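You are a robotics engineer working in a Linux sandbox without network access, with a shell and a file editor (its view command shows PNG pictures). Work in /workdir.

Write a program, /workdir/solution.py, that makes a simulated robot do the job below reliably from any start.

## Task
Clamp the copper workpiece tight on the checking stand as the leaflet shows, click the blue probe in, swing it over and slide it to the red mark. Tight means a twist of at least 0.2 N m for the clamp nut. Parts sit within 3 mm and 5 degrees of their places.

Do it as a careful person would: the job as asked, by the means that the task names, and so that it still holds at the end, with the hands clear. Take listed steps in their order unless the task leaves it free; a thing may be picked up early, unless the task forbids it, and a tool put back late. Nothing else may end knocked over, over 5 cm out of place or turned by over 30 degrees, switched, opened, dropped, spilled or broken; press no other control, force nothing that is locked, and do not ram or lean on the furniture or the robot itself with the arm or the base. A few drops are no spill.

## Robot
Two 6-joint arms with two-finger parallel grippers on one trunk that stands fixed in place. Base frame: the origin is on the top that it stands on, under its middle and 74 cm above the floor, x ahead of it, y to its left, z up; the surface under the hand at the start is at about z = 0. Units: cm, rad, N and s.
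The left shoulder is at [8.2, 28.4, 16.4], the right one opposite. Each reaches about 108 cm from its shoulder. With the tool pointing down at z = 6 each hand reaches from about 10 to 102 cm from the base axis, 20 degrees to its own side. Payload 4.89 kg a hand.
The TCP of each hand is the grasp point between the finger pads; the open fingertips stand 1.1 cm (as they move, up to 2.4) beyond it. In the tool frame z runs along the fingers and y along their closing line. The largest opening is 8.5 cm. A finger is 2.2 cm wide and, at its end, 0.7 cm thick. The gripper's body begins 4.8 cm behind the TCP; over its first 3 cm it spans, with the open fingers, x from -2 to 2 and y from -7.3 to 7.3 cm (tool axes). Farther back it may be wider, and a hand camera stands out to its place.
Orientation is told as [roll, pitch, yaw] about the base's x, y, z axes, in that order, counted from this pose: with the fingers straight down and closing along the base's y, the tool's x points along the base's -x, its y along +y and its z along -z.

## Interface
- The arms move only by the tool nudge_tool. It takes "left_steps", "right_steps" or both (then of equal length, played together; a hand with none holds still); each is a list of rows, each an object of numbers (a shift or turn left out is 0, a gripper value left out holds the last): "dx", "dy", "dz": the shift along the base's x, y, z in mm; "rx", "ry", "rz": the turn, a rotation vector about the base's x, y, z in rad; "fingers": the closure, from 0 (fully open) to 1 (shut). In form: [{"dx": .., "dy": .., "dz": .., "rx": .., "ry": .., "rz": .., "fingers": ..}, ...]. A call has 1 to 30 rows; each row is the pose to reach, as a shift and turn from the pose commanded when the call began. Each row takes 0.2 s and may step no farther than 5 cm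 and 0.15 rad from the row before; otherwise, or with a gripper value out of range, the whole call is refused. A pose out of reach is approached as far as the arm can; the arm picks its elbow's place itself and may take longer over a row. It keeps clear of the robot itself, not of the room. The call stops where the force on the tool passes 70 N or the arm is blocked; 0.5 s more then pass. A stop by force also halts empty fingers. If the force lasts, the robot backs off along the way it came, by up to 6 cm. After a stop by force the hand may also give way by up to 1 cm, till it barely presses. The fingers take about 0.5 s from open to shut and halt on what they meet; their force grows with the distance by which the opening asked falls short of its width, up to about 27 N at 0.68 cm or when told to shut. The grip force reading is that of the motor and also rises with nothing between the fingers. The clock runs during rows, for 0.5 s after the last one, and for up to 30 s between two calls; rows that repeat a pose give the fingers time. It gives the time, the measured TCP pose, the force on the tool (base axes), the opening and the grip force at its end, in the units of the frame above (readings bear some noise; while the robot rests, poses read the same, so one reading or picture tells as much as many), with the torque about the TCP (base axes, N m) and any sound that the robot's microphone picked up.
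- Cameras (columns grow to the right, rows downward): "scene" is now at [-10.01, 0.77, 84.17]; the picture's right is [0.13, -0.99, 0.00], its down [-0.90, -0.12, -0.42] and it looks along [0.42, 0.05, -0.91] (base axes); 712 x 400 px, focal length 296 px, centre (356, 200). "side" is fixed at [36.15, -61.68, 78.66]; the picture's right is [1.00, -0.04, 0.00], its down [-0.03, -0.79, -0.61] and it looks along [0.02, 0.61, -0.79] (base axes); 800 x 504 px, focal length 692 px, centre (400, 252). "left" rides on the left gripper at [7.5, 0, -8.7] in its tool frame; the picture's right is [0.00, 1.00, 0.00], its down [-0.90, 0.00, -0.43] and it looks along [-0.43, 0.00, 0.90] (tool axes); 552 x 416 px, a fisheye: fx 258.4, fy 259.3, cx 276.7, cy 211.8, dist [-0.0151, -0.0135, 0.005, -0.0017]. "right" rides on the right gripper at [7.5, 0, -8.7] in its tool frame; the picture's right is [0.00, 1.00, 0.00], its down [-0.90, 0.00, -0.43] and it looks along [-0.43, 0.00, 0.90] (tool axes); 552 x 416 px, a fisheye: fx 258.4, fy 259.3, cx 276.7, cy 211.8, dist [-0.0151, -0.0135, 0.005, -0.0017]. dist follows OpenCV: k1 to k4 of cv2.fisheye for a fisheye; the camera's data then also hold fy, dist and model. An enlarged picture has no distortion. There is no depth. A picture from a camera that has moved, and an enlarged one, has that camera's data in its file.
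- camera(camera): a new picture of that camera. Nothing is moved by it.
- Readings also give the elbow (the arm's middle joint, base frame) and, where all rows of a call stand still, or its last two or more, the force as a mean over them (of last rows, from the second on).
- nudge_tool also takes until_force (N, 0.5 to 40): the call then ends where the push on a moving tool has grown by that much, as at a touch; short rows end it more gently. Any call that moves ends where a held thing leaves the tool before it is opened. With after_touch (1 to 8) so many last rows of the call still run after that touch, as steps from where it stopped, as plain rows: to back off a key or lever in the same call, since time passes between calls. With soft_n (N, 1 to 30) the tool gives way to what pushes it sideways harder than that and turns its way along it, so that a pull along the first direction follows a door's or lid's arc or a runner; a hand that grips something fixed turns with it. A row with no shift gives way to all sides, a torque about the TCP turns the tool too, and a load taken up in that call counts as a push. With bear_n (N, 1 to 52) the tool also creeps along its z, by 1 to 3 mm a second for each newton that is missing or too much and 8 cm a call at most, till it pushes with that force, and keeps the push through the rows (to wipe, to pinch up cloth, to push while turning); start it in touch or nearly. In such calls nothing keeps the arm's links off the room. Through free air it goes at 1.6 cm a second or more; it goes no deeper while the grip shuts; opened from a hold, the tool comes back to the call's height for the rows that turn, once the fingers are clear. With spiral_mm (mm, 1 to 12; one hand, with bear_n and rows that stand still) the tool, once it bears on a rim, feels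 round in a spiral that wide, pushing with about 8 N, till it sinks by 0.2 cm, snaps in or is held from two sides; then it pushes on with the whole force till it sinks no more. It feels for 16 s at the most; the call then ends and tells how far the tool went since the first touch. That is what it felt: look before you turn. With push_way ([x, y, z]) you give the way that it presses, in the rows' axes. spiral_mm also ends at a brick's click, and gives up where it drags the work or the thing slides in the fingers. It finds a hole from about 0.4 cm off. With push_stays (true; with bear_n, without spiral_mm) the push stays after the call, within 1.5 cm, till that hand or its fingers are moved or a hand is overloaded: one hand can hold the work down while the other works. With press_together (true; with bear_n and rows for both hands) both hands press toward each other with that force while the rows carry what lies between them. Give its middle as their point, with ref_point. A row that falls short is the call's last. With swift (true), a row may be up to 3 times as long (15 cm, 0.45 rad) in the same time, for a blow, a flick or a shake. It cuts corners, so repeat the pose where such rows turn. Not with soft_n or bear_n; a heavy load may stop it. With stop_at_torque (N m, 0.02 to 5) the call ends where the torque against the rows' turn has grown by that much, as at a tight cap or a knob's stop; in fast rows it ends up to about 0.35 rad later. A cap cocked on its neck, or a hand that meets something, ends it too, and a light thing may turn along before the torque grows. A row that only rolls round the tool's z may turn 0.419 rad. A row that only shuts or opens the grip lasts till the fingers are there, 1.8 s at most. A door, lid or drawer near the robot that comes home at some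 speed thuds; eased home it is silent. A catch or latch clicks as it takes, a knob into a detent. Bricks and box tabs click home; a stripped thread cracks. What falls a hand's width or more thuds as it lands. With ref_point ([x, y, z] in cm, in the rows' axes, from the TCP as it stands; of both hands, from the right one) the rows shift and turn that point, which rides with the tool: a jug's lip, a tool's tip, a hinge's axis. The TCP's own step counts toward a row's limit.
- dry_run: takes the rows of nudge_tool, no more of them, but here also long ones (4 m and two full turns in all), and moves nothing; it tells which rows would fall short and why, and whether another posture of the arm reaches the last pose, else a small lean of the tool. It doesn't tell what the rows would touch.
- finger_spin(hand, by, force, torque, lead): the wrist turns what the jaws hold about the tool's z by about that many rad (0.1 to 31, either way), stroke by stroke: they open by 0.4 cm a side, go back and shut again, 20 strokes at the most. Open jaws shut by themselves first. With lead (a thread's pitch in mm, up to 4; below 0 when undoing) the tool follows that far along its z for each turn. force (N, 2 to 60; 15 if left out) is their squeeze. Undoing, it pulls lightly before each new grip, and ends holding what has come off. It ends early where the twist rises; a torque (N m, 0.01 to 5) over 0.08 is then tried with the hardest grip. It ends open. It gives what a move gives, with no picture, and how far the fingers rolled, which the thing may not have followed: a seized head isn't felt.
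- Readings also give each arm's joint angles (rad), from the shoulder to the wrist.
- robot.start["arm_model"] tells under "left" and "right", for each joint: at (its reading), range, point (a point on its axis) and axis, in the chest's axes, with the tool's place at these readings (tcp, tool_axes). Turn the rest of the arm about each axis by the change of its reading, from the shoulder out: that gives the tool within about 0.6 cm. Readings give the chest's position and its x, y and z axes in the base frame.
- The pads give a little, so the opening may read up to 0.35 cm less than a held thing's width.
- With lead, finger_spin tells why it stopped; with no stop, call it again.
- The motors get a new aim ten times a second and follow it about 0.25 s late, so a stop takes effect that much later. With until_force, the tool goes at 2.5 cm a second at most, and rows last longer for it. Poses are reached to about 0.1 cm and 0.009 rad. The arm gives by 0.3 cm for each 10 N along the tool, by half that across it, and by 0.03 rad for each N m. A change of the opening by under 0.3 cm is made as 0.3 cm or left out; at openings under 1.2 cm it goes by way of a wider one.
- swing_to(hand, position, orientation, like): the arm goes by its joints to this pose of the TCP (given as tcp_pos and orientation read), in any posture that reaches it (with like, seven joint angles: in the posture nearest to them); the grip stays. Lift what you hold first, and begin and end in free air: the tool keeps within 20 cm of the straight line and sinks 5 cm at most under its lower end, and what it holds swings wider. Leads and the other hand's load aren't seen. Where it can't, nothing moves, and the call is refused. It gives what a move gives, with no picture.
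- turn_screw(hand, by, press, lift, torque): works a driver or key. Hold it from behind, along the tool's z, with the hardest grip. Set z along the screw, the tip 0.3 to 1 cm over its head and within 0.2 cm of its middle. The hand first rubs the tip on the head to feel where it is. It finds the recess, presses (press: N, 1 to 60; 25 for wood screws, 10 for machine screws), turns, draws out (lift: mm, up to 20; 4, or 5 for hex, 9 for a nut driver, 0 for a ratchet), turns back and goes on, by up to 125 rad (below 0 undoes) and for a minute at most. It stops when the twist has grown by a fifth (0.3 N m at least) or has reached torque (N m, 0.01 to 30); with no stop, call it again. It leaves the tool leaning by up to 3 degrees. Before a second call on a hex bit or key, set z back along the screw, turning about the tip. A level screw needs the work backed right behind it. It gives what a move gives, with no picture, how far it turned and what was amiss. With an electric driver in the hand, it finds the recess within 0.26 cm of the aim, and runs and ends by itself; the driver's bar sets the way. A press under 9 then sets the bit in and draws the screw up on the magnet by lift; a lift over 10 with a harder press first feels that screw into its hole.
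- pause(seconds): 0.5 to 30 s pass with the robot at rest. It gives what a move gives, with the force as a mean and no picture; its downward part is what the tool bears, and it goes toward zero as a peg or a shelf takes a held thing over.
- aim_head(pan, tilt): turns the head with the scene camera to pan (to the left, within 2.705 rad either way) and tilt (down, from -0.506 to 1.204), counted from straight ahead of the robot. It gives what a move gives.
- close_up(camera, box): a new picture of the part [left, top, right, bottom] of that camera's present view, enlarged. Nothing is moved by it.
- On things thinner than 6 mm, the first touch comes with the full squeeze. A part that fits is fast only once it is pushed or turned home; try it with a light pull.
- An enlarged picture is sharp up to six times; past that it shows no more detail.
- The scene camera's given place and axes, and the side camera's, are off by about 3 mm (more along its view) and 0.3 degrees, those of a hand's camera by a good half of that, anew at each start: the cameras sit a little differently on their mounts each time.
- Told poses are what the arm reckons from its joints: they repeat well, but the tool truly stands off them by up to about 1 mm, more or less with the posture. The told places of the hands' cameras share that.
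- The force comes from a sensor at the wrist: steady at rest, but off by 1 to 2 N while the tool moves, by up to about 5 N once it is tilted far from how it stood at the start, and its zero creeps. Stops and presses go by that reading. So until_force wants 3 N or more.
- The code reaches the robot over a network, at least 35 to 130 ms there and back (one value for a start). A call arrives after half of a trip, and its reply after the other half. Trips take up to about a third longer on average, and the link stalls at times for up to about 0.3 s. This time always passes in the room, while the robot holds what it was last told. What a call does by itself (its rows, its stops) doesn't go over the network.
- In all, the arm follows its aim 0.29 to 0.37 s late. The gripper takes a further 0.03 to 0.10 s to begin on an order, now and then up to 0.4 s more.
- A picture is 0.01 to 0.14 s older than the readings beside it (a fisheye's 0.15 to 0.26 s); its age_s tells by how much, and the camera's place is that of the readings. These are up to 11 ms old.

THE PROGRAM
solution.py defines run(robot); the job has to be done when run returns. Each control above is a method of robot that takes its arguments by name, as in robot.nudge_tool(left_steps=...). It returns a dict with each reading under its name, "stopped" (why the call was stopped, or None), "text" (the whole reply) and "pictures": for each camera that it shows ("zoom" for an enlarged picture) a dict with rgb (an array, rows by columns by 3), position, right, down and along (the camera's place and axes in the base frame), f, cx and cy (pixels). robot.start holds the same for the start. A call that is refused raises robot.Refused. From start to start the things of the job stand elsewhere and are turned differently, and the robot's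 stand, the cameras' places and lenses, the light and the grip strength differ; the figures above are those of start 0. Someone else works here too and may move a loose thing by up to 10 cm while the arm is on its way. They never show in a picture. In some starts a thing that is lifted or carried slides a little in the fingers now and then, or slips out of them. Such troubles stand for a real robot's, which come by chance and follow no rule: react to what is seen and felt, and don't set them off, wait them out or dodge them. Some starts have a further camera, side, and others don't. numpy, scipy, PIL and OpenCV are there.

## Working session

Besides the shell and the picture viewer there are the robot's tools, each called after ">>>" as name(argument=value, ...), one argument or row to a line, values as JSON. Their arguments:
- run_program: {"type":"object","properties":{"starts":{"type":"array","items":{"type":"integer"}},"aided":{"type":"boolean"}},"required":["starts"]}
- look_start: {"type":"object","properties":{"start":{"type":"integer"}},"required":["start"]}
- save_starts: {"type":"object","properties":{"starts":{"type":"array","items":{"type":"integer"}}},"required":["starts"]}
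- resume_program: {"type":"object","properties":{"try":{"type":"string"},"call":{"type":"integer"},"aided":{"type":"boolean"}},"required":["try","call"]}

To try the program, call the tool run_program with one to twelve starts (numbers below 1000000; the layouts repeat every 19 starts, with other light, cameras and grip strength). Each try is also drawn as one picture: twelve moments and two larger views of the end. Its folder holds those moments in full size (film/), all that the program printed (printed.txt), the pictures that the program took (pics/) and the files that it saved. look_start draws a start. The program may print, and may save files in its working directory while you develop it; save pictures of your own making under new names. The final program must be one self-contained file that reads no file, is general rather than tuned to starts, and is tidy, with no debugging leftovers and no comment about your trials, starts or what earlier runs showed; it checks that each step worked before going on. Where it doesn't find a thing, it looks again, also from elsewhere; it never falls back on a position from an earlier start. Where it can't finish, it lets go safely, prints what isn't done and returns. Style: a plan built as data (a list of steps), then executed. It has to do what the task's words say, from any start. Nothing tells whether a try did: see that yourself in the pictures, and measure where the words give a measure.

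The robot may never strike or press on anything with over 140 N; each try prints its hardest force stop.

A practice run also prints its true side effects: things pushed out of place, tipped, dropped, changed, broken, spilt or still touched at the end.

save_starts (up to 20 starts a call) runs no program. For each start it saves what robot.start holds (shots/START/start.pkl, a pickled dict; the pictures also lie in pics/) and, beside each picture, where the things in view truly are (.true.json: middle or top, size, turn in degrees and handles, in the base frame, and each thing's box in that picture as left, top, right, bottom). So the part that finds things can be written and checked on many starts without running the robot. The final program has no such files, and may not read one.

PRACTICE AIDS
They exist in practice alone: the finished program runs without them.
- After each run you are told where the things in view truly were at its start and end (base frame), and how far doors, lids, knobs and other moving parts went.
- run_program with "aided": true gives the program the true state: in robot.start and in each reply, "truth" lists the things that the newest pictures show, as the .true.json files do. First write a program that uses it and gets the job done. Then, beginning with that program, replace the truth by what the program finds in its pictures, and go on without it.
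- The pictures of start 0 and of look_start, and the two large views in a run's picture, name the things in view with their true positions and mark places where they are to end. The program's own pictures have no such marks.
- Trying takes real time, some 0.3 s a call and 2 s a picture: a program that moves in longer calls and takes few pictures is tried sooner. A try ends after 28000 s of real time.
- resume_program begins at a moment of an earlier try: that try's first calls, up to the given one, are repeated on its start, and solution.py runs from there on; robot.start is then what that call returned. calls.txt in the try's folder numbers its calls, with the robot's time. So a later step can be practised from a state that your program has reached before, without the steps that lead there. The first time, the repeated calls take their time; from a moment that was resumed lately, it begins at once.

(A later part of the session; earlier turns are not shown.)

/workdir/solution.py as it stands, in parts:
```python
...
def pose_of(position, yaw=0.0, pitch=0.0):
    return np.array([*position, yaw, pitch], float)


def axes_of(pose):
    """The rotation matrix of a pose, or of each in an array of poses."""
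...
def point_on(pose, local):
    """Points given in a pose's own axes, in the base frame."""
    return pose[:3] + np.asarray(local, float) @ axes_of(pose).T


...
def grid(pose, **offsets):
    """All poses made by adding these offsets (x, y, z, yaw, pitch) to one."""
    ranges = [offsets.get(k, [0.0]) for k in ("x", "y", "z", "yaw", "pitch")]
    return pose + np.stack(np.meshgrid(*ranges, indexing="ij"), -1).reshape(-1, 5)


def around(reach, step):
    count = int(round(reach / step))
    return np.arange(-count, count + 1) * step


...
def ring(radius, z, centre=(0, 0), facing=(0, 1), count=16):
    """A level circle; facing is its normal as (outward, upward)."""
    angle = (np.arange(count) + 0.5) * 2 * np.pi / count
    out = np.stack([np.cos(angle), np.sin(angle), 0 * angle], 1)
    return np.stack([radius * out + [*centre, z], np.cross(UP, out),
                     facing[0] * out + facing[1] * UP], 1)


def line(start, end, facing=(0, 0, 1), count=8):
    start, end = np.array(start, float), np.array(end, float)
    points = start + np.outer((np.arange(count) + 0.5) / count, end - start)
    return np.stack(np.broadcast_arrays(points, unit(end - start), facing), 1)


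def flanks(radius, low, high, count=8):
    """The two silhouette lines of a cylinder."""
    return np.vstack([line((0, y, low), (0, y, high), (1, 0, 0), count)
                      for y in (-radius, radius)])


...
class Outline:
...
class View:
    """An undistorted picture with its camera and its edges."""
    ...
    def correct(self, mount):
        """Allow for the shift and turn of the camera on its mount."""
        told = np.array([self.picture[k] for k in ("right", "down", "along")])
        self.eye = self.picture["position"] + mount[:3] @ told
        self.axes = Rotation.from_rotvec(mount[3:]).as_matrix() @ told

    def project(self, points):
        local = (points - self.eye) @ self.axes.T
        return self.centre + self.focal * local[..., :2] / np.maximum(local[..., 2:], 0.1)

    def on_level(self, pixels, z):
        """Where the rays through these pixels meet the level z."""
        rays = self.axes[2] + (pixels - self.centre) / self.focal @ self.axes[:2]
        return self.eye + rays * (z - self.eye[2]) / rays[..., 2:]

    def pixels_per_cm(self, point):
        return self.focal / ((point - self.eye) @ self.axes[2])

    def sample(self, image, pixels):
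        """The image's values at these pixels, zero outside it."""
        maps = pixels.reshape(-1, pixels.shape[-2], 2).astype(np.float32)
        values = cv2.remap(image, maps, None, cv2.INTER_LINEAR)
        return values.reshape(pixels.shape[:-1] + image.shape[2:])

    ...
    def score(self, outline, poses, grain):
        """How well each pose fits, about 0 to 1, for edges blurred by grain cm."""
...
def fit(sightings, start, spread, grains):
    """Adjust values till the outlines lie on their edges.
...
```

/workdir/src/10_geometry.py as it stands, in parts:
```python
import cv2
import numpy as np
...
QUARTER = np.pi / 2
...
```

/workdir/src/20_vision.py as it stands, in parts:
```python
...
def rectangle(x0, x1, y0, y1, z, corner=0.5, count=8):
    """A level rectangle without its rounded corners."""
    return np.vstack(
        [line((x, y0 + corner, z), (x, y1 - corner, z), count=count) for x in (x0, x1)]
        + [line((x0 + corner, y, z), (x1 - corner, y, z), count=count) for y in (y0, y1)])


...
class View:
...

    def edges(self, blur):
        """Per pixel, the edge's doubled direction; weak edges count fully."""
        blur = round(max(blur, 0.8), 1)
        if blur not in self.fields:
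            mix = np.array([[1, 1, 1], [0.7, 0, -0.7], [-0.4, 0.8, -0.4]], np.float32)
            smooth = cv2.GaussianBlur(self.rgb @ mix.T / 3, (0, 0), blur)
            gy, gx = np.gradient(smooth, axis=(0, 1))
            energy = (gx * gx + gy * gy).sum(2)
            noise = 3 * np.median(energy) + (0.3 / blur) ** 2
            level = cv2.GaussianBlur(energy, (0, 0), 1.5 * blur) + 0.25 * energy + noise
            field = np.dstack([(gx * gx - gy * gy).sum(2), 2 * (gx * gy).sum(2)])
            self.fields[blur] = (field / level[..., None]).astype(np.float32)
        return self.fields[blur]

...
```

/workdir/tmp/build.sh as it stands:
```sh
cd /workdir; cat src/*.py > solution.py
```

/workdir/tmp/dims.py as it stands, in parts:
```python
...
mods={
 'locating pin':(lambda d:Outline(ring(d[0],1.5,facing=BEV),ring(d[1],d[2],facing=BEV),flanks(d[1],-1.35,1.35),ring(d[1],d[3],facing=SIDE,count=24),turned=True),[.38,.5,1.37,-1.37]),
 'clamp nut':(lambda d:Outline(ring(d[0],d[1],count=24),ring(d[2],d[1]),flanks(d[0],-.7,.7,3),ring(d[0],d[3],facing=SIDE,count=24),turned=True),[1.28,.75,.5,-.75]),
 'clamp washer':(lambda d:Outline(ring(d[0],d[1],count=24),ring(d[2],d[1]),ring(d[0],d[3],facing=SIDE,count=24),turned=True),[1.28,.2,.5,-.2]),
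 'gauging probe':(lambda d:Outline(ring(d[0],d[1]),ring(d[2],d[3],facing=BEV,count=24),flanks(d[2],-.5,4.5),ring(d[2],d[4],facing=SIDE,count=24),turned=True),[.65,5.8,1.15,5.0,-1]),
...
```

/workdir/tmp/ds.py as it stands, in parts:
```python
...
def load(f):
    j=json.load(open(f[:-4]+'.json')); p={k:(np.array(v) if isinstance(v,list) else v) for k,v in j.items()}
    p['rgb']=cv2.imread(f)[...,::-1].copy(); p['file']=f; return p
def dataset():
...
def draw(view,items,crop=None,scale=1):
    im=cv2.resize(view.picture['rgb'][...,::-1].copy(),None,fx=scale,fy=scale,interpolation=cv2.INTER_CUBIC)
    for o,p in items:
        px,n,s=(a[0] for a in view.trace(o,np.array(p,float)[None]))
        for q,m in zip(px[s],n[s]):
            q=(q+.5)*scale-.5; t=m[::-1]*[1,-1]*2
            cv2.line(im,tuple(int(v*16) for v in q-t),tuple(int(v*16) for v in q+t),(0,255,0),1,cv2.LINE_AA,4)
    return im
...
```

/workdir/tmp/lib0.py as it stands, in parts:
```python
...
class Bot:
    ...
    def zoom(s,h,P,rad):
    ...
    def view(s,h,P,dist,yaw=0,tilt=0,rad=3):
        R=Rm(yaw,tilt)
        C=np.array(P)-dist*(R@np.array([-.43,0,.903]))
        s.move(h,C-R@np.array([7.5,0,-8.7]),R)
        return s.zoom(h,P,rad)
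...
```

View /workdir/tmp/m.png

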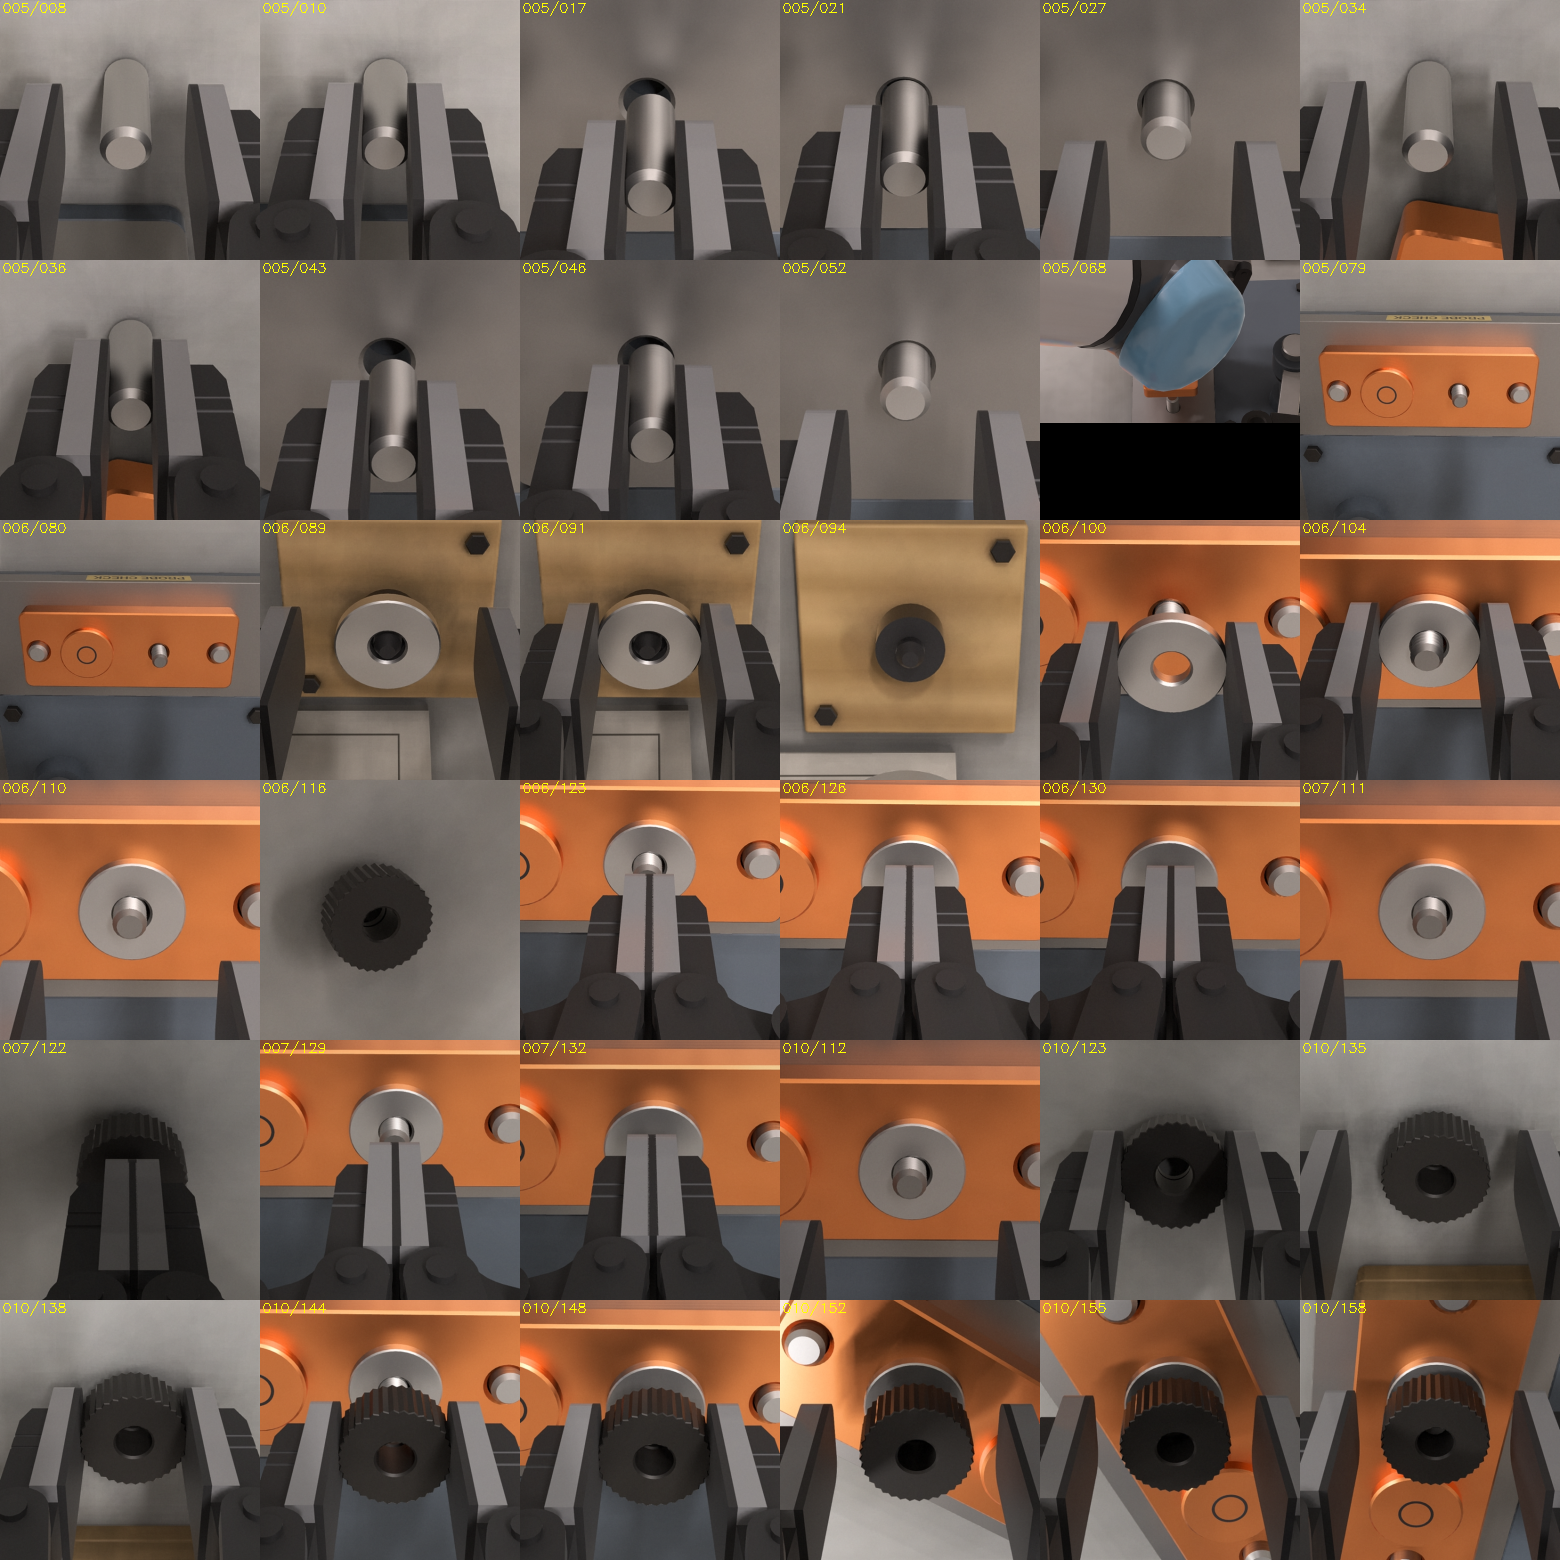

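```bash
cd /workdir; python - <<'EOF'
import sys; sys.path[:0]=['.','tmp']
from solution import *; from ds import *
np.set_printoptions(suppress=True,linewidth=150)
SIDE=(1,0)
mk=lambda d:Outline(ring(d[0],d[1],count=32),ring(d[2],d[1]),ring(d[0],d[3],facing=SIDE,count=32),turned=True)
for n,P in ((135,None),(138,None),(158,[33,-3.9,4.35]),(123,[24.5,27.4,.75])):
    w=View(load(f'runs/010_start0/pics/{n}_zoom.png'))
    if P is None: P=w.on_level(np.array([275.,350]),1.5)-[0,0,.75]
    O=mk([1.29,.75,.47,-.35]); G=grid(pose_of(P),x=around(.8,.04),y=around(.8,.04)); v=G[w.score(O,G,.04).argmax()]
    v=fit(lambda v:[(w,mk(v[5:]),v[:5])],[*v,1.29,.75,.47,-.35],[.2,.2,0,0,0,.1,0,.1,.3],(.04,.03,.02))
    print(n,w.eye.round(2),P,v.round(2))
EOF
ls runs/01[0-9]_start0/pics/*side* | head -3; python - <<'EOF'
import glob,cv2
L=[f for f in sorted(glob.glob('/workdir/runs/0[12][0-9]_start0/pics/*zoom.png')) if cv2.imread(f).shape[1]!=552]
print(L[:12])
EOF
```

```text
135 [14.06 10.47 11.64] [22.44791133 10.45622568  0.75      ] [21.69 10.6   0.75  0.    0.    1.3   0.75  0.45 -0.28]
138 [14.07 10.47 11.62] [22.45229089 10.45752504  0.75      ] [21.73 10.54  0.75  0.    0.    1.29  0.75  0.46 -0.32]
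158 [31.84  3.72 15.12] [33, -3.9, 4.35] [33.12 -4.01  4.35  0.    0.    1.31  0.75  0.44 -0.24]
123 [21.94 24.95 13.59] [24.5, 27.4, 0.75] [24.52 27.63  0.75  0.    0.    1.28  0.75  0.44 -0.54]
[]ls: cannot access 'runs/01[0-9]_start0/pics/*side*': No such file or directory
```

View /workdir/runs/001_start0/pics/004_zoom.png

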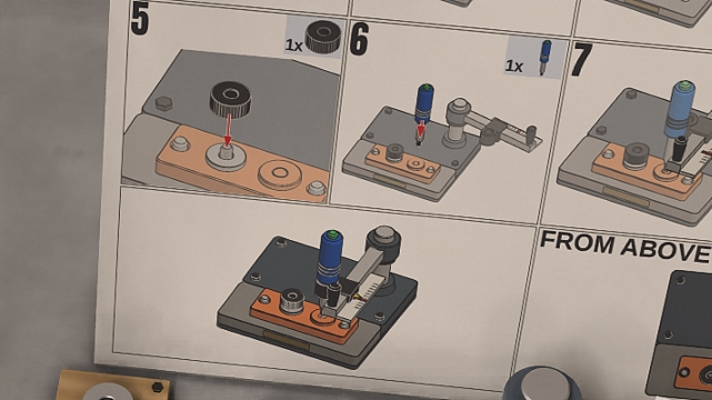

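```bash
cd /workdir; python - <<'EOF'
import sys; sys.path[:0]=['.','tmp']
from solution import *; from ds import *
import pickle
np.set_printoptions(suppress=True,linewidth=170,precision=2)
D=list(dataset()); R={}
for s in D:
    w=View(s['over']); S=s['stand'][:3]; T={t['name']:t for t in s['truth']}
    rgb=cv2.blur(w.rgb,(3,3)); white=np.median(rgb.reshape(-1,3),0)
    W=pose_of(T['copper test workpiece']['centre'],np.radians(T['copper test workpiece']['yaw']))
    L=pose_of([*T['probe leaflet']['centre'][:2],0],np.radians(T['probe leaflet']['yaw']+90))
    pts=dict(slate=S+[8,3,2],plate=S+[-1.5,-1,2],copper=point_on(W,[0,0,.4]),wood=S+[-7,18.6,1.5],wood2=S+[10,17.5,1],blue=np.array(T['gauging probe']['centre'])+[0,0,3],nut=np.array(T['clamp nut']['centre'])+[-.6,0,.7],paper=point_on(L,[-8,17,2.5]),table=S+[10,-22,0],note=np.array(T['notebook']['centre'])+[-4,0,.6])
    for k,p in pts.items():
        c=w.sample(rgb,w.project(p)[None,None])[0,0]/white
        R.setdefault(k,[]).append([c.mean(),(c[0]-c[2])/c.sum()*3,(2*c[1]-c[0]-c[2])/c.sum()*1.5])
    R.setdefault('white',[]).append(white)
for k,v in R.items():
    v=np.sort(np.array(v),0); print(k,'L',v[[0,1,7,-2,-1],0],'RB',v[[0,1,7,-2,-1],1],'G',v[[0,1,7,-2,-1],2])
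# probe profile
w=View(load('runs/024_start0/pics/181_zoom.png'))
P=pose_of([27,-23,17.64]); zs=np.arange(-6.5,6.5,.02)
im=cv2.resize(w.picture['rgb'][...,::-1],None,fx=2,fy=2,interpolation=cv2.INTER_CUBIC)
SIDE=(1,0)
mk=lambda d:Outline(ring(.65,5.7),ring(1.15,5.0,facing=(1,1),count=24),flanks(1.15,-.8,4.5),ring(1.15,d[0],facing=SIDE,count=24),flanks(d[1],-4,-2.8,4),ring(d[1],d[2],facing=SIDE),ring(d[3],d[4],facing=SIDE),turned=True)
d0=[-.9,.6,-4.6,.3,-5.7]
G=grid(P,x=around(.5,.04),y=around(.5,.04)); v=G[w.score(mk(d0),G,.04).argmax()]
v=fit(lambda v:[(w,mk(v[5:]),v[:5])],[*v,*d0],[.2,.2,0,0,0,.2,.1,.5,.1,.5],(.08,.06,.04,.03,.02)); print(v)
a=draw(w,[(mk(v[5:]),v[:5])],scale=1.5)
# leaflet + blocks
s=D[0]; M=pickle.load(open('tmp/mounts.pkl','rb'))
w=View(s['over']); L=pose_of([57.9,-9.2,0])
mk=lambda d:Outline(line((d[0],-21,0),(d[0],21,0),count=30),*[line((d[0],y*d[3],0),(d[0]+d[1],y*d[3],d[2]),facing=(-1,0,1),count=20) for y in(-1,1)],line((d[0]+d[1],-21,d[2]),(d[0]+d[1],21,d[2])))
w=View(load(s['dir']+'/pics/008_scene.png'))
v=fit(lambda v:[(w,mk(v[5:]),v[:5])],[*L,-9.65,13,26.5,21],[0,.5,0,0,0,.5,5,0,.3],(1.5,1,.6,.3,.3)); print(v)
b=draw(w,[(mk(v[5:]),v[:5])],scale=3)[150:150+828,800:1800]
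cv2.imwrite('tmp/m.png',np.hstack([a,b]))
EOF
```

```text
slate L [0.65 0.65 0.67 0.69 0.69] RB [-0.24 -0.23 -0.21 -0.2  -0.2 ] G [-0.03 -0.02 -0.01 -0.01  0.01]
plate L [0.65 0.66 0.72 0.74 0.74] RB [0.03 0.03 0.04 0.05 0.05] G [-0.01 -0.01 -0.    0.    0.  ]
copper L [0.64 0.7  0.75 0.81 0.81] RB [0.99 1.   1.03 1.07 1.11] G [-0.15 -0.15 -0.12 -0.11 -0.11]
wood L [0.66 0.67 0.91 1.06 1.09] RB [0.46 0.46 0.49 0.55 0.58] G [0.03 0.03 0.04 0.05 0.05]
wood2 L [0.58 0.68 0.83 0.93 0.97] RB [0.44 0.48 0.51 0.56 0.56] G [0.03 0.03 0.04 0.05 0.06]
blue L [0.65 0.65 0.7  0.74 0.76] RB [-1.51 -1.49 -1.42 -1.34 -1.34] G [-0.2  -0.19 -0.16 -0.09 -0.09]
nut L [0.07 0.07 0.29 0.33 0.33] RB [-0.09  0.03  0.05  0.19  0.22] G [-0.03 -0.02  0.    0.02  0.03]
paper L [1.14 1.25 1.34 1.42 1.42] RB [0.01 0.01 0.03 0.04 0.04] G [0.   0.   0.01 0.01 0.01]
table L [0.74 0.79 0.9  0.96 0.98] RB [-0.02 -0.01 -0.    0.02  0.04] G [0.   0.   0.   0.01 0.01]
note L [0.34 0.34 0.36 0.4  0.47] RB [0.   0.   0.02 0.04 0.04] G [-0.04 -0.03 -0.02  0.    0.  ]
white L [120.56 122.   150.33 162.89 165.  ] RB [118.   118.78 142.67 161.   166.56] G [111.22 111.67 136.   151.78 165.  ]
[ 27.16 -22.97  17.64   0.     0.    -0.88   0.6   -4.84   0.32  -5.62]
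[57.9  -9.5   0.    0.    0.   -9.67 14.55 26.5  20.93]
```

View /workdir/tmp/m.png

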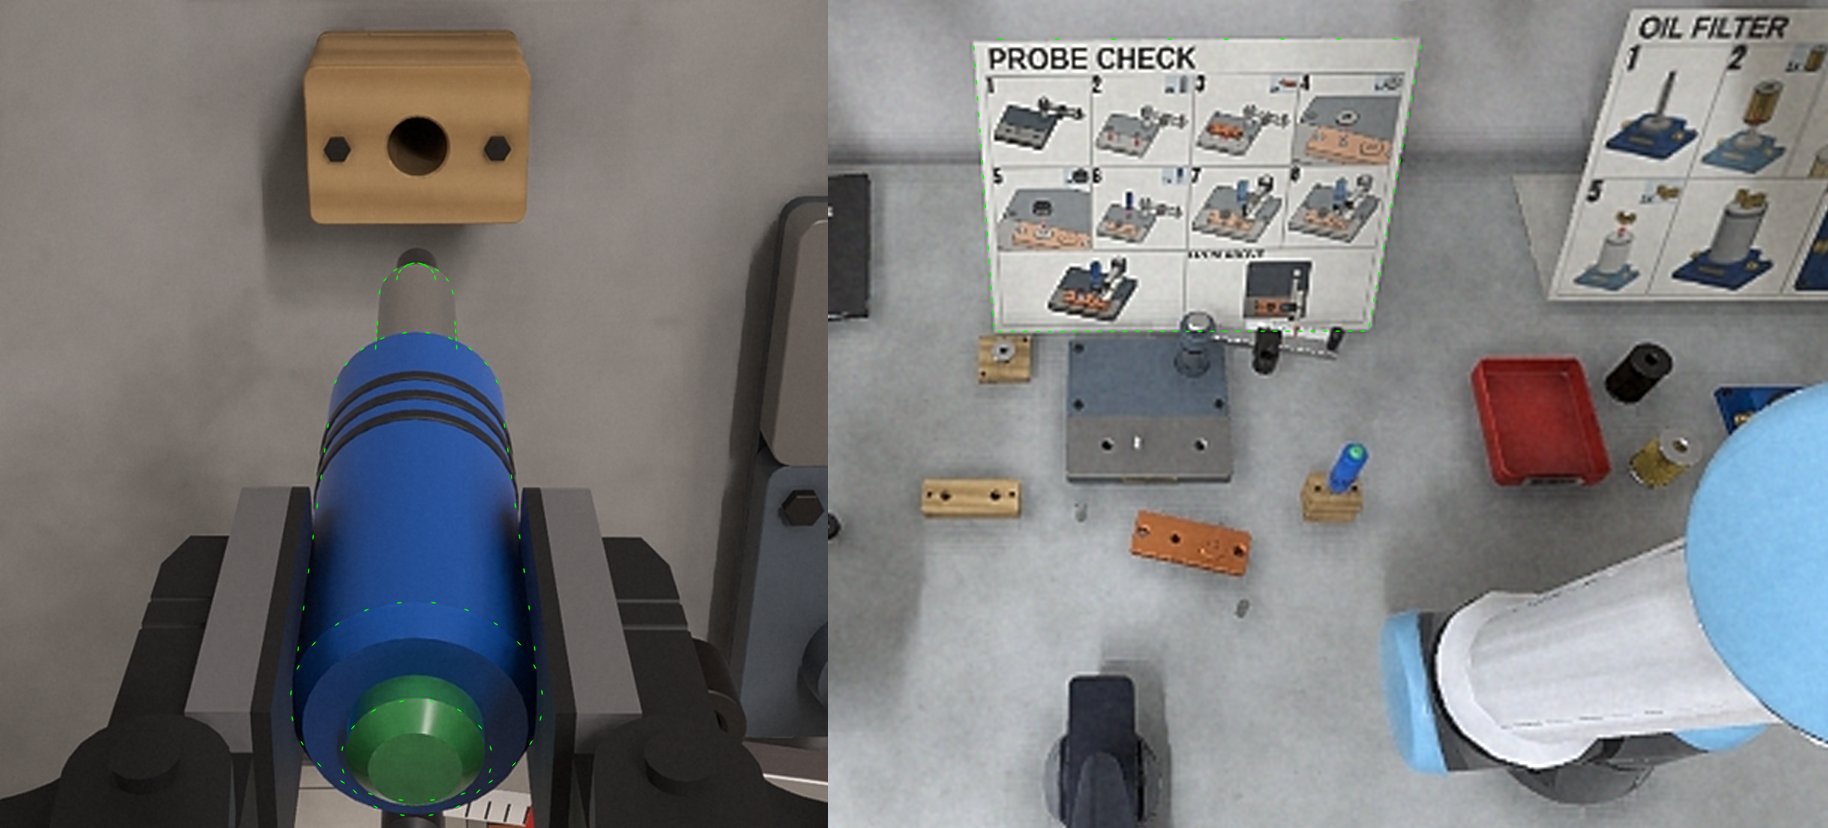

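```bash
cd /workdir
python - <<'EOF'
s=open('/workdir/src/20_vision.py').read()
s=s.replace('''    def edges(self, blur):''','''    def colour(self, name):
        """A mask of one kind of colour, judged against the grey of the table."""
        rgb = cv2.blur(self.rgb, (3, 3)) + 1
        light = rgb.mean(2)
        tint = rgb / light[..., None]
        tint /= np.median(tint[np.ptp(tint, axis=2) < 0.3], axis=0)
        warm = tint[..., 0] - tint[..., 2]
        green = tint[..., 1] - (tint[..., 0] + tint[..., 2]) / 2
        light = light / np.median(light)
        lit = light > 0.25
        masks = {
            "copper": lambda: lit & (warm > 0.65) & (green < -0.03) & (green > -0.35),
            "wood": lambda: lit & (warm > 0.3) & (warm < 0.85) & (green > -0.02),
            "red": lambda: (warm > 0.6) & (green < -0.45),
            "yellow": lambda: lit & (warm > 0.7) & (green > 0.1),
            "blue": lambda: warm < -0.85,
            "slate": lambda: lit & (warm < -0.1) & (warm > -0.42),
            "black": lambda: light < 0.52,
            "paper": lambda: light > 1.08,
            "steel": lambda: (light > 0.35) & (abs(warm) < 0.25),
        }
        return masks[name]().astype(np.float32)

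    def edges(self, blur):''')
open('/workdir/src/20_vision.py','w').write(s)
EOF
cat > src/30_things.py <<'EOF'
# -------------------------------------------------------------- the things
# Shapes in cm, each in its own axes. Loose parts have their middle at zero.

SIDE, BEVEL = (1, 0), (1, 1)


@dataclass(eq=False)
class Part:
    name: str
    outline: Outline
    colour: str
    half: tuple         # half its length, width and height
    rests: tuple        # (height of its middle, pitch) in which it can rest
    tips: float         # the fingertips' level on it, from its middle


PIN = Part("pin", Outline(
    ring(0.38, 1.5, facing=BEVEL), ring(0.5, 1.33, facing=BEVEL), flanks(0.5, -1.3, 1.3),
    ring(0.5, -1.35, facing=SIDE, count=24), turned=True),
    "steel", (0.5, 0.5, 1.5), ((1.5, 0), (0.5, QUARTER)), tips=0.35)
WORKPIECE = Part("workpiece", Outline(
    rectangle(-5.68, 5.68, -2.19, 2.19, 0.4), ring(0.63, 0.4, (4.8, 0)),
    ring(0.63, 0.4, (-4.8, 0)), ring(0.56, 0.4, (-1.6, 0)),
    ring(1.39, 0.8, (2.2, 0)), ring(0.5, 0.8, (2.2, 0))),
    "copper", (5.7, 2.2, 0.8), ((0.8, 0),), tips=-0.5)
WASHER = Part("washer", Outline(
    ring(1.28, 0.15, count=32), ring(0.46, 0.15), ring(1.3, -0.15, facing=SIDE), turned=True),
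    "steel", (1.3, 1.3, 0.2), ((2.1, 0), (0.2, 0)), tips=-0.25)
NUT = Part("nut", Outline(
    ring(1.29, 0.75, count=24), ring(0.46, 0.75), flanks(1.29, -0.3, 0.7, 3),
    ring(1.29, -0.31, facing=SIDE, count=24), turned=True),
    "black", (1.3, 1.3, 0.75), ((0.75, 0), (1.3, QUARTER)), tips=-0.4)
PROBE = Part("probe", Outline(
    ring(0.63, 5.6), ring(1.15, 5.0, facing=BEVEL, count=24), flanks(1.15, -0.8, 4.5),
    ring(1.15, -0.9, facing=SIDE, count=24), turned=True),
    "blue", (1.15, 1.15, 6.0), ((6.6, 0), (1.15, QUARTER)), tips=2.9)

# The stand's zero is on the table, under the middle of its blue plate.
PLATE_TOP = 2.0
HOLES = ((-8.25, -5.3), (-8.25, 4.3))
STUD = (-8.25, 1.1)
PIVOT = (1.77, -4.92)
STAND = Outline(
    rectangle(-11.7, -4.77, -8.5, 8.46, PLATE_TOP, 0.8, 10),
    rectangle(-4.77, 4.75, -8.5, 8.46, PLATE_TOP, 0.8, 10)[10:],
    *(ring(0.54, 1.92, hole) for hole in HOLES),
    *(ring(0.57, 2.22, bolt, count=12) for bolt in ((-3.48, -7.51), (-3.48, 7.23), (3.58, 7.23))),
    ring(1.1, 9.7, PIVOT), ring(0.34, 4.3, STUD, count=12))

# The swing arm's zero is under the pivot; swung home it has the stand's yaw.
KNOB = (-13.5, 0)
SOCKET = (-7.2, 2.2)
SOCKET_TOP = 8.8
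SCALE_TOP = 8.0
SWING_ARM = Outline(
    ring(1.1, 9.7), ring(0.7, 11.2, KNOB), line((-5.2, -2.44, SCALE_TOP), (-14, -2.44, SCALE_TOP)),
    *(line((-2, y, 8.45), (-12.5, y, 8.45), count=12) for y in (-0.79, 0.79)))
SLIDE = Outline(ring(0.63, SOCKET_TOP, SOCKET), ring(1.19, SOCKET_TOP, SOCKET, count=24),
                rectangle(-8.45, -5.95, -1.1, 1.1, SOCKET_TOP, 0.2, 4)[:12])

# The leaflet's zero is the middle of its foot; it leans back from there.
LEAFLET_SIZE = (14.3, 21.0, 26.5)
LEAFLET = Outline(
    line((0, -21, 0), (0, 21, 0), count=40),
    *(line((0, y, 0), (0.6 * LEAFLET_SIZE[0], y, 0.6 * LEAFLET_SIZE[2]), count=16) for y in (-21, 21)))


EOF
sed -i 's/^import cv2/from dataclasses import dataclass\n\nimport cv2/' src/10_geometry.py
cat > src/40_search.py <<'EOF'
# ------------------------------------------------------------------ search

AREA = np.array([[3.0, -38.0], [68.0, 44.0]])   # the table's part that is searched


def seeds(view, colour, z, step, radius, area=AREA):
    """Places at the level z around which the picture mostly has that colour."""
    xs, ys = (np.arange(low, high, step) for low, high in area.T)
    places = np.stack(np.broadcast_arrays(xs[:, None], ys[None], z), -1)
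    share = view.sample(view.colour(colour), view.project(places))
    share = cv2.blur(share, (max(1, int(2 * radius / step)),) * 2)
    return places[share > 0.6]


def best_apart(poses, scores, apart, count):
    """The best poses with their scores, none nearer to a better one than that."""
    found = []
    while len(poses) and len(found) < count:
        best = scores.argmax()
        found.append((scores[best], poses[best]))
        keep = np.linalg.norm(poses[:, :2] - poses[best, :2], axis=1) > apart
        poses, scores = poses[keep], scores[keep]
    return found


def with_yaws(places, yaws, pitch=0.0):
    poses = np.zeros((len(places), len(yaws), 5))
    poses[..., :3], poses[..., 3], poses[..., 4] = places[:, None], yaws, pitch
    return poses.reshape(-1, 5)


def polished(view, outline, pose, spread, grain):
    """The pose fitted ever more finely, with its score."""
    pose = fit(lambda p: [(view, outline, p)], pose, spread, (grain, 0.7 * grain, 0.5 * grain))
    return view.score(outline, pose, 0.5 * grain)[0], pose


def find_fixture(view, outline, places, yaws, grain):
    """The best (score, pose) of a big thing standing on the table."""
    poses = with_yaws(places * [1, 1, 0], yaws)
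    if not len(poses):
        return 0.0, None
    rough = best_apart(poses, view.score(outline, poses, grain), 1.0, 5)
    return max((polished(view, outline, pose, [1, 1, 0, 0.1, 0], grain) for _, pose in rough),
               key=lambda found: found[0])


EOF
sh tmp/build.sh; cat > tmp/t_survey.py <<'EOF'
import sys; sys.path[:0]=['/workdir','/workdir/tmp']
from solution import *; from ds import *
import time
np.set_printoptions(suppress=True,linewidth=170,precision=2)
for s in dataset():
    w=View(s['over']); T={t['name']:t for t in s['truth']}; t0=time.time()
    P=seeds(w,'slate',2,.6,3.5); sc,p=find_fixture(w,STAND,P,around(np.pi,.07),.35); t1=time.time()
    L=pose_of([*T['probe leaflet']['centre'][:2],0],np.radians(T['probe leaflet']['yaw']+90)); L[:3]=point_on(L,[-9.65,0,0])
    area=np.array([[p[0]-5,p[1]-25],[p[0]+25,p[1]+25]])
    Q=grid(pose_of([p[0]+12,p[1],0]),x=around(14,.7),y=around(25,.7))[:,:3]
    s2,q=find_fixture(w,LEAFLET,Q,around(.35,.035),.5); t2=time.time()
    print(s['n'],len(P),'stand %.2f'%sc,p-s['stand']-[8.25,.5,0,0,0],'%.1fs'%(t1-t0),'leaflet %.2f'%s2,q-L,'%.1fs'%(t2-t1))
EOF
python tmp/t_survey.py
```

```text
19 391 stand 0.78 [-0.32 -0.42  0.   -0.    0.  ] 3.0s leaflet 1.07 [ 0.07 -0.55  0.    0.02  0.  ] 2.6s
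25 381 stand 0.86 [-0.19  0.08  0.   -0.01  0.  ] 2.6s leaflet 1.36 [ 0.19 -0.09  0.   -0.    0.  ] 2.2s
20 395 stand 0.87 [ 0.38 -0.5   0.    0.    0.  ] 2.6s leaflet 1.36 [ 0.85 -0.56  0.    0.    0.  ] 1.7s
21 369 stand 0.82 [-0.54  0.23  0.    0.    0.  ] 2.1s leaflet 1.15 [-0.23  0.27  0.   -0.01  0.  ] 1.5s
23 382 stand 0.81 [ 0.17  0.65  0.   -0.    0.  ] 2.2s leaflet 1.21 [ 0.59  0.52  0.   -0.    0.  ] 1.6s
26 387 stand 0.85 [-0.1   0.38  0.   -0.    0.  ] 2.2s leaflet 1.18 [0.33 0.28 0.   0.01 0.  ] 1.5s
27 368 stand 0.73 [-0.01 -0.17  0.    0.    0.  ] 2.0s leaflet 1.30 [ 0.4  -0.22  0.   -0.    0.  ] 1.5s
28 356 stand 0.80 [ 0.09 -0.06  0.   -0.    0.  ] 2.0s leaflet 1.18 [ 0.48 -0.12  0.    0.01  0.  ] 1.6s
29 380 stand 0.72 [-0.14  0.19  0.   -0.    0.  ] 2.1s leaflet 1.16 [ 0.3   0.25  0.   -0.    0.  ] 1.4s
30 382 stand 0.89 [-0.63  0.17  0.   -0.    0.  ] 2.3s leaflet 1.38 [-0.29  0.2   0.   -0.    0.  ] 1.4s
32 378 stand 0.89 [-0.26  0.11  0.    0.    0.  ] 2.1s leaflet 1.26 [0.14 0.07 0.   0.01 0.  ] 2.2s
34 345 stand 0.80 [-0.29  0.3   0.    0.    0.  ] 1.9s leaflet 1.36 [ 0.01  0.24  0.   -0.    0.  ] 1.4s
35 385 stand 0.80 [ 0.27 -0.06  0.    0.    0.  ] 2.1s leaflet 1.35 [ 0.78 -0.15  0.    0.02  0.  ] 1.5s
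37 359 stand 0.84 [-0.34  0.24  0.    0.    0.  ] 1.9s leaflet 1.34 [-0.05  0.1   0.    0.01  0.  ] 1.4s
```

```bash
cd /workdir; cat > tmp/t_parts.py <<'EOF'
import sys; sys.path[:0]=['/workdir','/workdir/tmp']
from solution import *; from ds import *
import time
np.set_printoptions(suppress=True,linewidth=200,precision=2)
names={PIN:'locating pin',WORKPIECE:'copper test workpiece',WASHER:'clamp washer',NUT:'clamp nut',PROBE:'gauging probe'}
def cands(part,views,rest,free):
    z,pitch=rest; grain=.16 if part is WORKPIECE else .08; step=1.5*grain
    out=[]
    for w in views:
        P=seeds(w,part.colour,z,step,.8*min(part.half[:2]))
        if part.colour=='steel':
            e=np.linalg.norm(w.edges(grain*w.pixels_per_cm(P.mean(0))),axis=2)
            k=int(2*part.half[0]*w.pixels_per_cm(P.mean(0)))
            busy=w.sample(cv2.dilate((e>.55).astype(np.float32),np.ones((k+2,k+2))),w.project(P)[:,None].repeat(1,1))[:,0] if len(P)<32000 else np.concatenate([w.sample(cv2.dilate((e>.55).astype(np.float32),np.ones((k+2,k+2))),w.project(P[i:i+30000])[:,None])[:,0] for i in range(0,len(P),30000)])
            P=P[busy>0]
        P=P[free(P)]
        if not len(P): continue
        yaws=[0] if part.outline.turned and not pitch else around(np.pi if part is not PIN else QUARTER,1.3*step/max(part.half))
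        G=with_yaws(P,yaws,pitch)
        for sc,p in best_apart(G,w.score(part.outline,G,grain),1.5,4):
            p=fit(lambda v:[(w,part.outline,v)],p,[.1,.1,0,.05*(len(yaws)>1),0],(grain,grain))
            out.append((w.score(part.outline,p,grain)[0],p))
    if not out: return []
    return best_apart(np.array([p for _,p in out]),np.array([s for s,_ in out]),1.5,5)
for s in dataset():
    T={t['name']:t for t in s['truth']}
    L=pose_of([*T['probe leaflet']['centre'][:2],0],np.radians(T['probe leaflet']['yaw']+90)); L[:3]=point_on(L,[-9.65,0,0])
    def free(P):
        l=(P-L[:3])@axes_of(L); q=P-s['stand'][:3]
        return ~((l[:,0]>0)&(abs(l[:,1])<21+.35*l[:,0]))&~((q[:,0]>-3.5)&(q[:,0]<13)&(q[:,1]>-8)&(q[:,1]<9))
    V=[View(p) for p in s['tiles']]; O=[View(s['over'])]
    o='%d'%s['n']
    for part in ([PIN,WASHER,NUT,PROBE,WORKPIECE] if len(sys.argv)<2 else [PIN]):
        t0=time.time(); C=cands(part,V if part is not WORKPIECE else O,part.rests[0 if len(sys.argv)<2 else 1],free)
        tr=[np.array(t['centre']) for t in s['truth'] if t['name']==names[part]]
        o+=' | %s %.0fs '%(part.name[:3],time.time()-t0)+' '.join(('*' if min(np.linalg.norm(p[:2]-t[:2]) for t in tr)<1.2 else '')+'%.2f'%sc for sc,p in C[:5 if part is PIN else 2])
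    print(o)
EOF
python tmp/t_parts.py
```

```text
19 | pin 8s *0.73 *0.62 0.54 0.40 0.38 | was 8s *1.10 0.56 | nut 3s *1.05 0.57 | pro 1s *0.91 | wor 3s *0.66 0.30
25 | pin 8s 0.57 0.54 *0.52 *0.45 0.42 | was 9s *1.00 0.85 | nut 2s *1.02 0.56 | pro 1s *0.94 0.22 | wor 3s *0.74 0.35
20 | pin 10s *0.70 *0.65 0.53 0.45 0.37 | was 9s *0.96 0.49 | nut 2s *1.07 0.56 | pro 1s *0.93 0.39 | wor 3s *0.72 0.32
21 | pin 10s *0.72 *0.63 0.53 0.42 0.42 | was 9s *1.12 0.59 | nut 2s *1.08 0.57 | pro 1s *0.96 | wor 3s *0.81 0.36
23 | pin 9s *0.80 *0.72 0.47 0.41 0.41 | was 9s *1.09 0.80 | nut 2s *1.05 0.58 | pro 1s *0.98 | wor 3s *0.79 0.37
26 | pin 9s *0.63 *0.57 0.51 0.44 0.43 | was 9s *1.08 0.46 | nut 2s *0.60 0.59 | pro 1s *0.98 | wor 3s *0.77 0.33
27 | pin 10s 0.54 *0.44 *0.42 0.41 0.39 | was 9s *1.03 0.57 | nut 2s *0.98 0.55 | pro 1s *0.89 0.36 | wor 3s *0.75 0.34
28 | pin 8s *0.65 0.54 0.53 0.49 0.38 | was 8s *1.01 0.74 | nut 2s *0.88 0.57 | pro 1s *0.95 0.36 | wor 3s *0.77 0.36
29 | pin 11s *0.66 *0.58 0.52 0.38 0.38 | was 9s *1.08 0.57 | nut 2s *0.90 0.52 | pro 1s *0.89 | wor 3s *0.67 0.30
30 | pin 8s *0.73 *0.66 0.52 0.43 0.42 | was 8s *1.09 0.49 | nut 2s *0.91 0.57 | pro 1s *0.98 | wor 3s *0.83 0.34
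32 | pin 10s *0.72 0.56 0.54 0.44 0.41 | was 7s *1.20 0.95 | nut 2s *1.12 0.56 | pro 1s *0.96 0.19 | wor 4s *0.74 0.37
34 | pin 11s *0.67 *0.67 0.48 0.45 0.44 | was 10s *0.95 0.76 | nut 2s *0.81 0.50 | pro 1s *0.91 0.21 | wor 3s *0.73 0.36
35 | pin 8s *0.64 *0.62 0.50 0.41 0.39 | was 8s *1.02 0.49 | nut 3s *1.09 0.56 | pro 1s *0.95 | wor 3s *0.80 0.38
37 | pin 9s *0.62 *0.61 0.50 0.44 0.41 | was 9s *0.97 0.50 | nut 3s *1.07 0.50 | pro 1s *0.92 0.23 | wor 3s *0.69 0.35
```

```bash
cd /workdir; python - <<'EOF'
import sys; sys.path[:0]=['.','tmp']
from solution import *; from ds import *
import pickle
np.set_printoptions(suppress=True,linewidth=170,precision=2)
D=list(dataset()); M=pickle.load(open('tmp/mounts.pkl','rb'))
# heights of wooden blocks from bolt/holes seen in two views
for name,cen,feat,h in (('pinblock',(-7,18.6),[(0,2.2),(0,-2.2)],'left'),('holder',(-6,-17.5),[(0,1.9),(0,-1.9)],'right')):
  for s in D[:4]:
    S=s['stand'][:3]
    V=[View(p) for p in s['tiles']]; w=V[3] if h=='left' else V[2]
    m=fit(lambda v:(V[2].correct(v[:6]),[(V[2],STAND,pose_of(S+[8.25,.5,0]))])[1],np.zeros(6),[.4,.4,.4,.005,.005,.005],(.4,.3,.2,.1,.07)); w.correct(m)
    mk=lambda d:Outline(rectangle(-d[0],d[0],-d[1],d[1],d[2],.4),line((-d[0],-d[1]+.4,0),(-d[0],d[1]-.4,0)))
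    best=None
    for z in np.arange(1,5.1,.25):
      for a in np.arange(1.25,2.6,.25):
        for b in ((4,4.25,4.5,4.75) if h=='left' else (2.25,2.5,2.75)):
          G=grid(pose_of(S+[*cen,0]),x=around(1.5 if h=='left' else .1,.12),y=around(1.5 if h=='left' else .1,.15)); sc=w.score(mk([a,b,z]),G,.09); 
          if best is None or sc.max()>best[0]: best=(sc.max(),a,b,z,G[sc.argmax()][:2]-S[:2])
    print(name,best)
    break
f='runs/026_start25/film/'; import os; print(sorted(os.listdir(f))[:20])
EOF
python - <<'EOF'
import cv2,numpy as np
a=cv2.imread('/workdir/runs/026_start25/pics/000_side.png'); b=cv2.imread('/workdir/runs/027_start30/pics/000_side.png');c=cv2.imread('/workdir/runs/027_start29/pics/000_side.png');d=cv2.imread('/workdir/runs/027_start34/pics/000_side.png')
cv2.imwrite('/workdir/tmp/m.png',np.vstack([np.hstack([a,b]),np.hstack([c,d])]))
EOF
```

```text
pinblock (np.float64(1.0782968161678146), np.float64(1.75), 4.75, np.float64(3.75), array([-6.28, 18.15]))
holder (np.float64(0.6248837331111708), np.float64(1.25), 2.75, np.float64(3.75), array([ -5.88, -17.65]))
['00_0s.png', '01_7s.png', '02_16s.png', '03_27s.png', '04_40s.png', '05_45s.png', '06_57s.png', '07_62s.png', '08_75s.png', '09_88s.png', '10_93s.png', '11_101s.png']
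```

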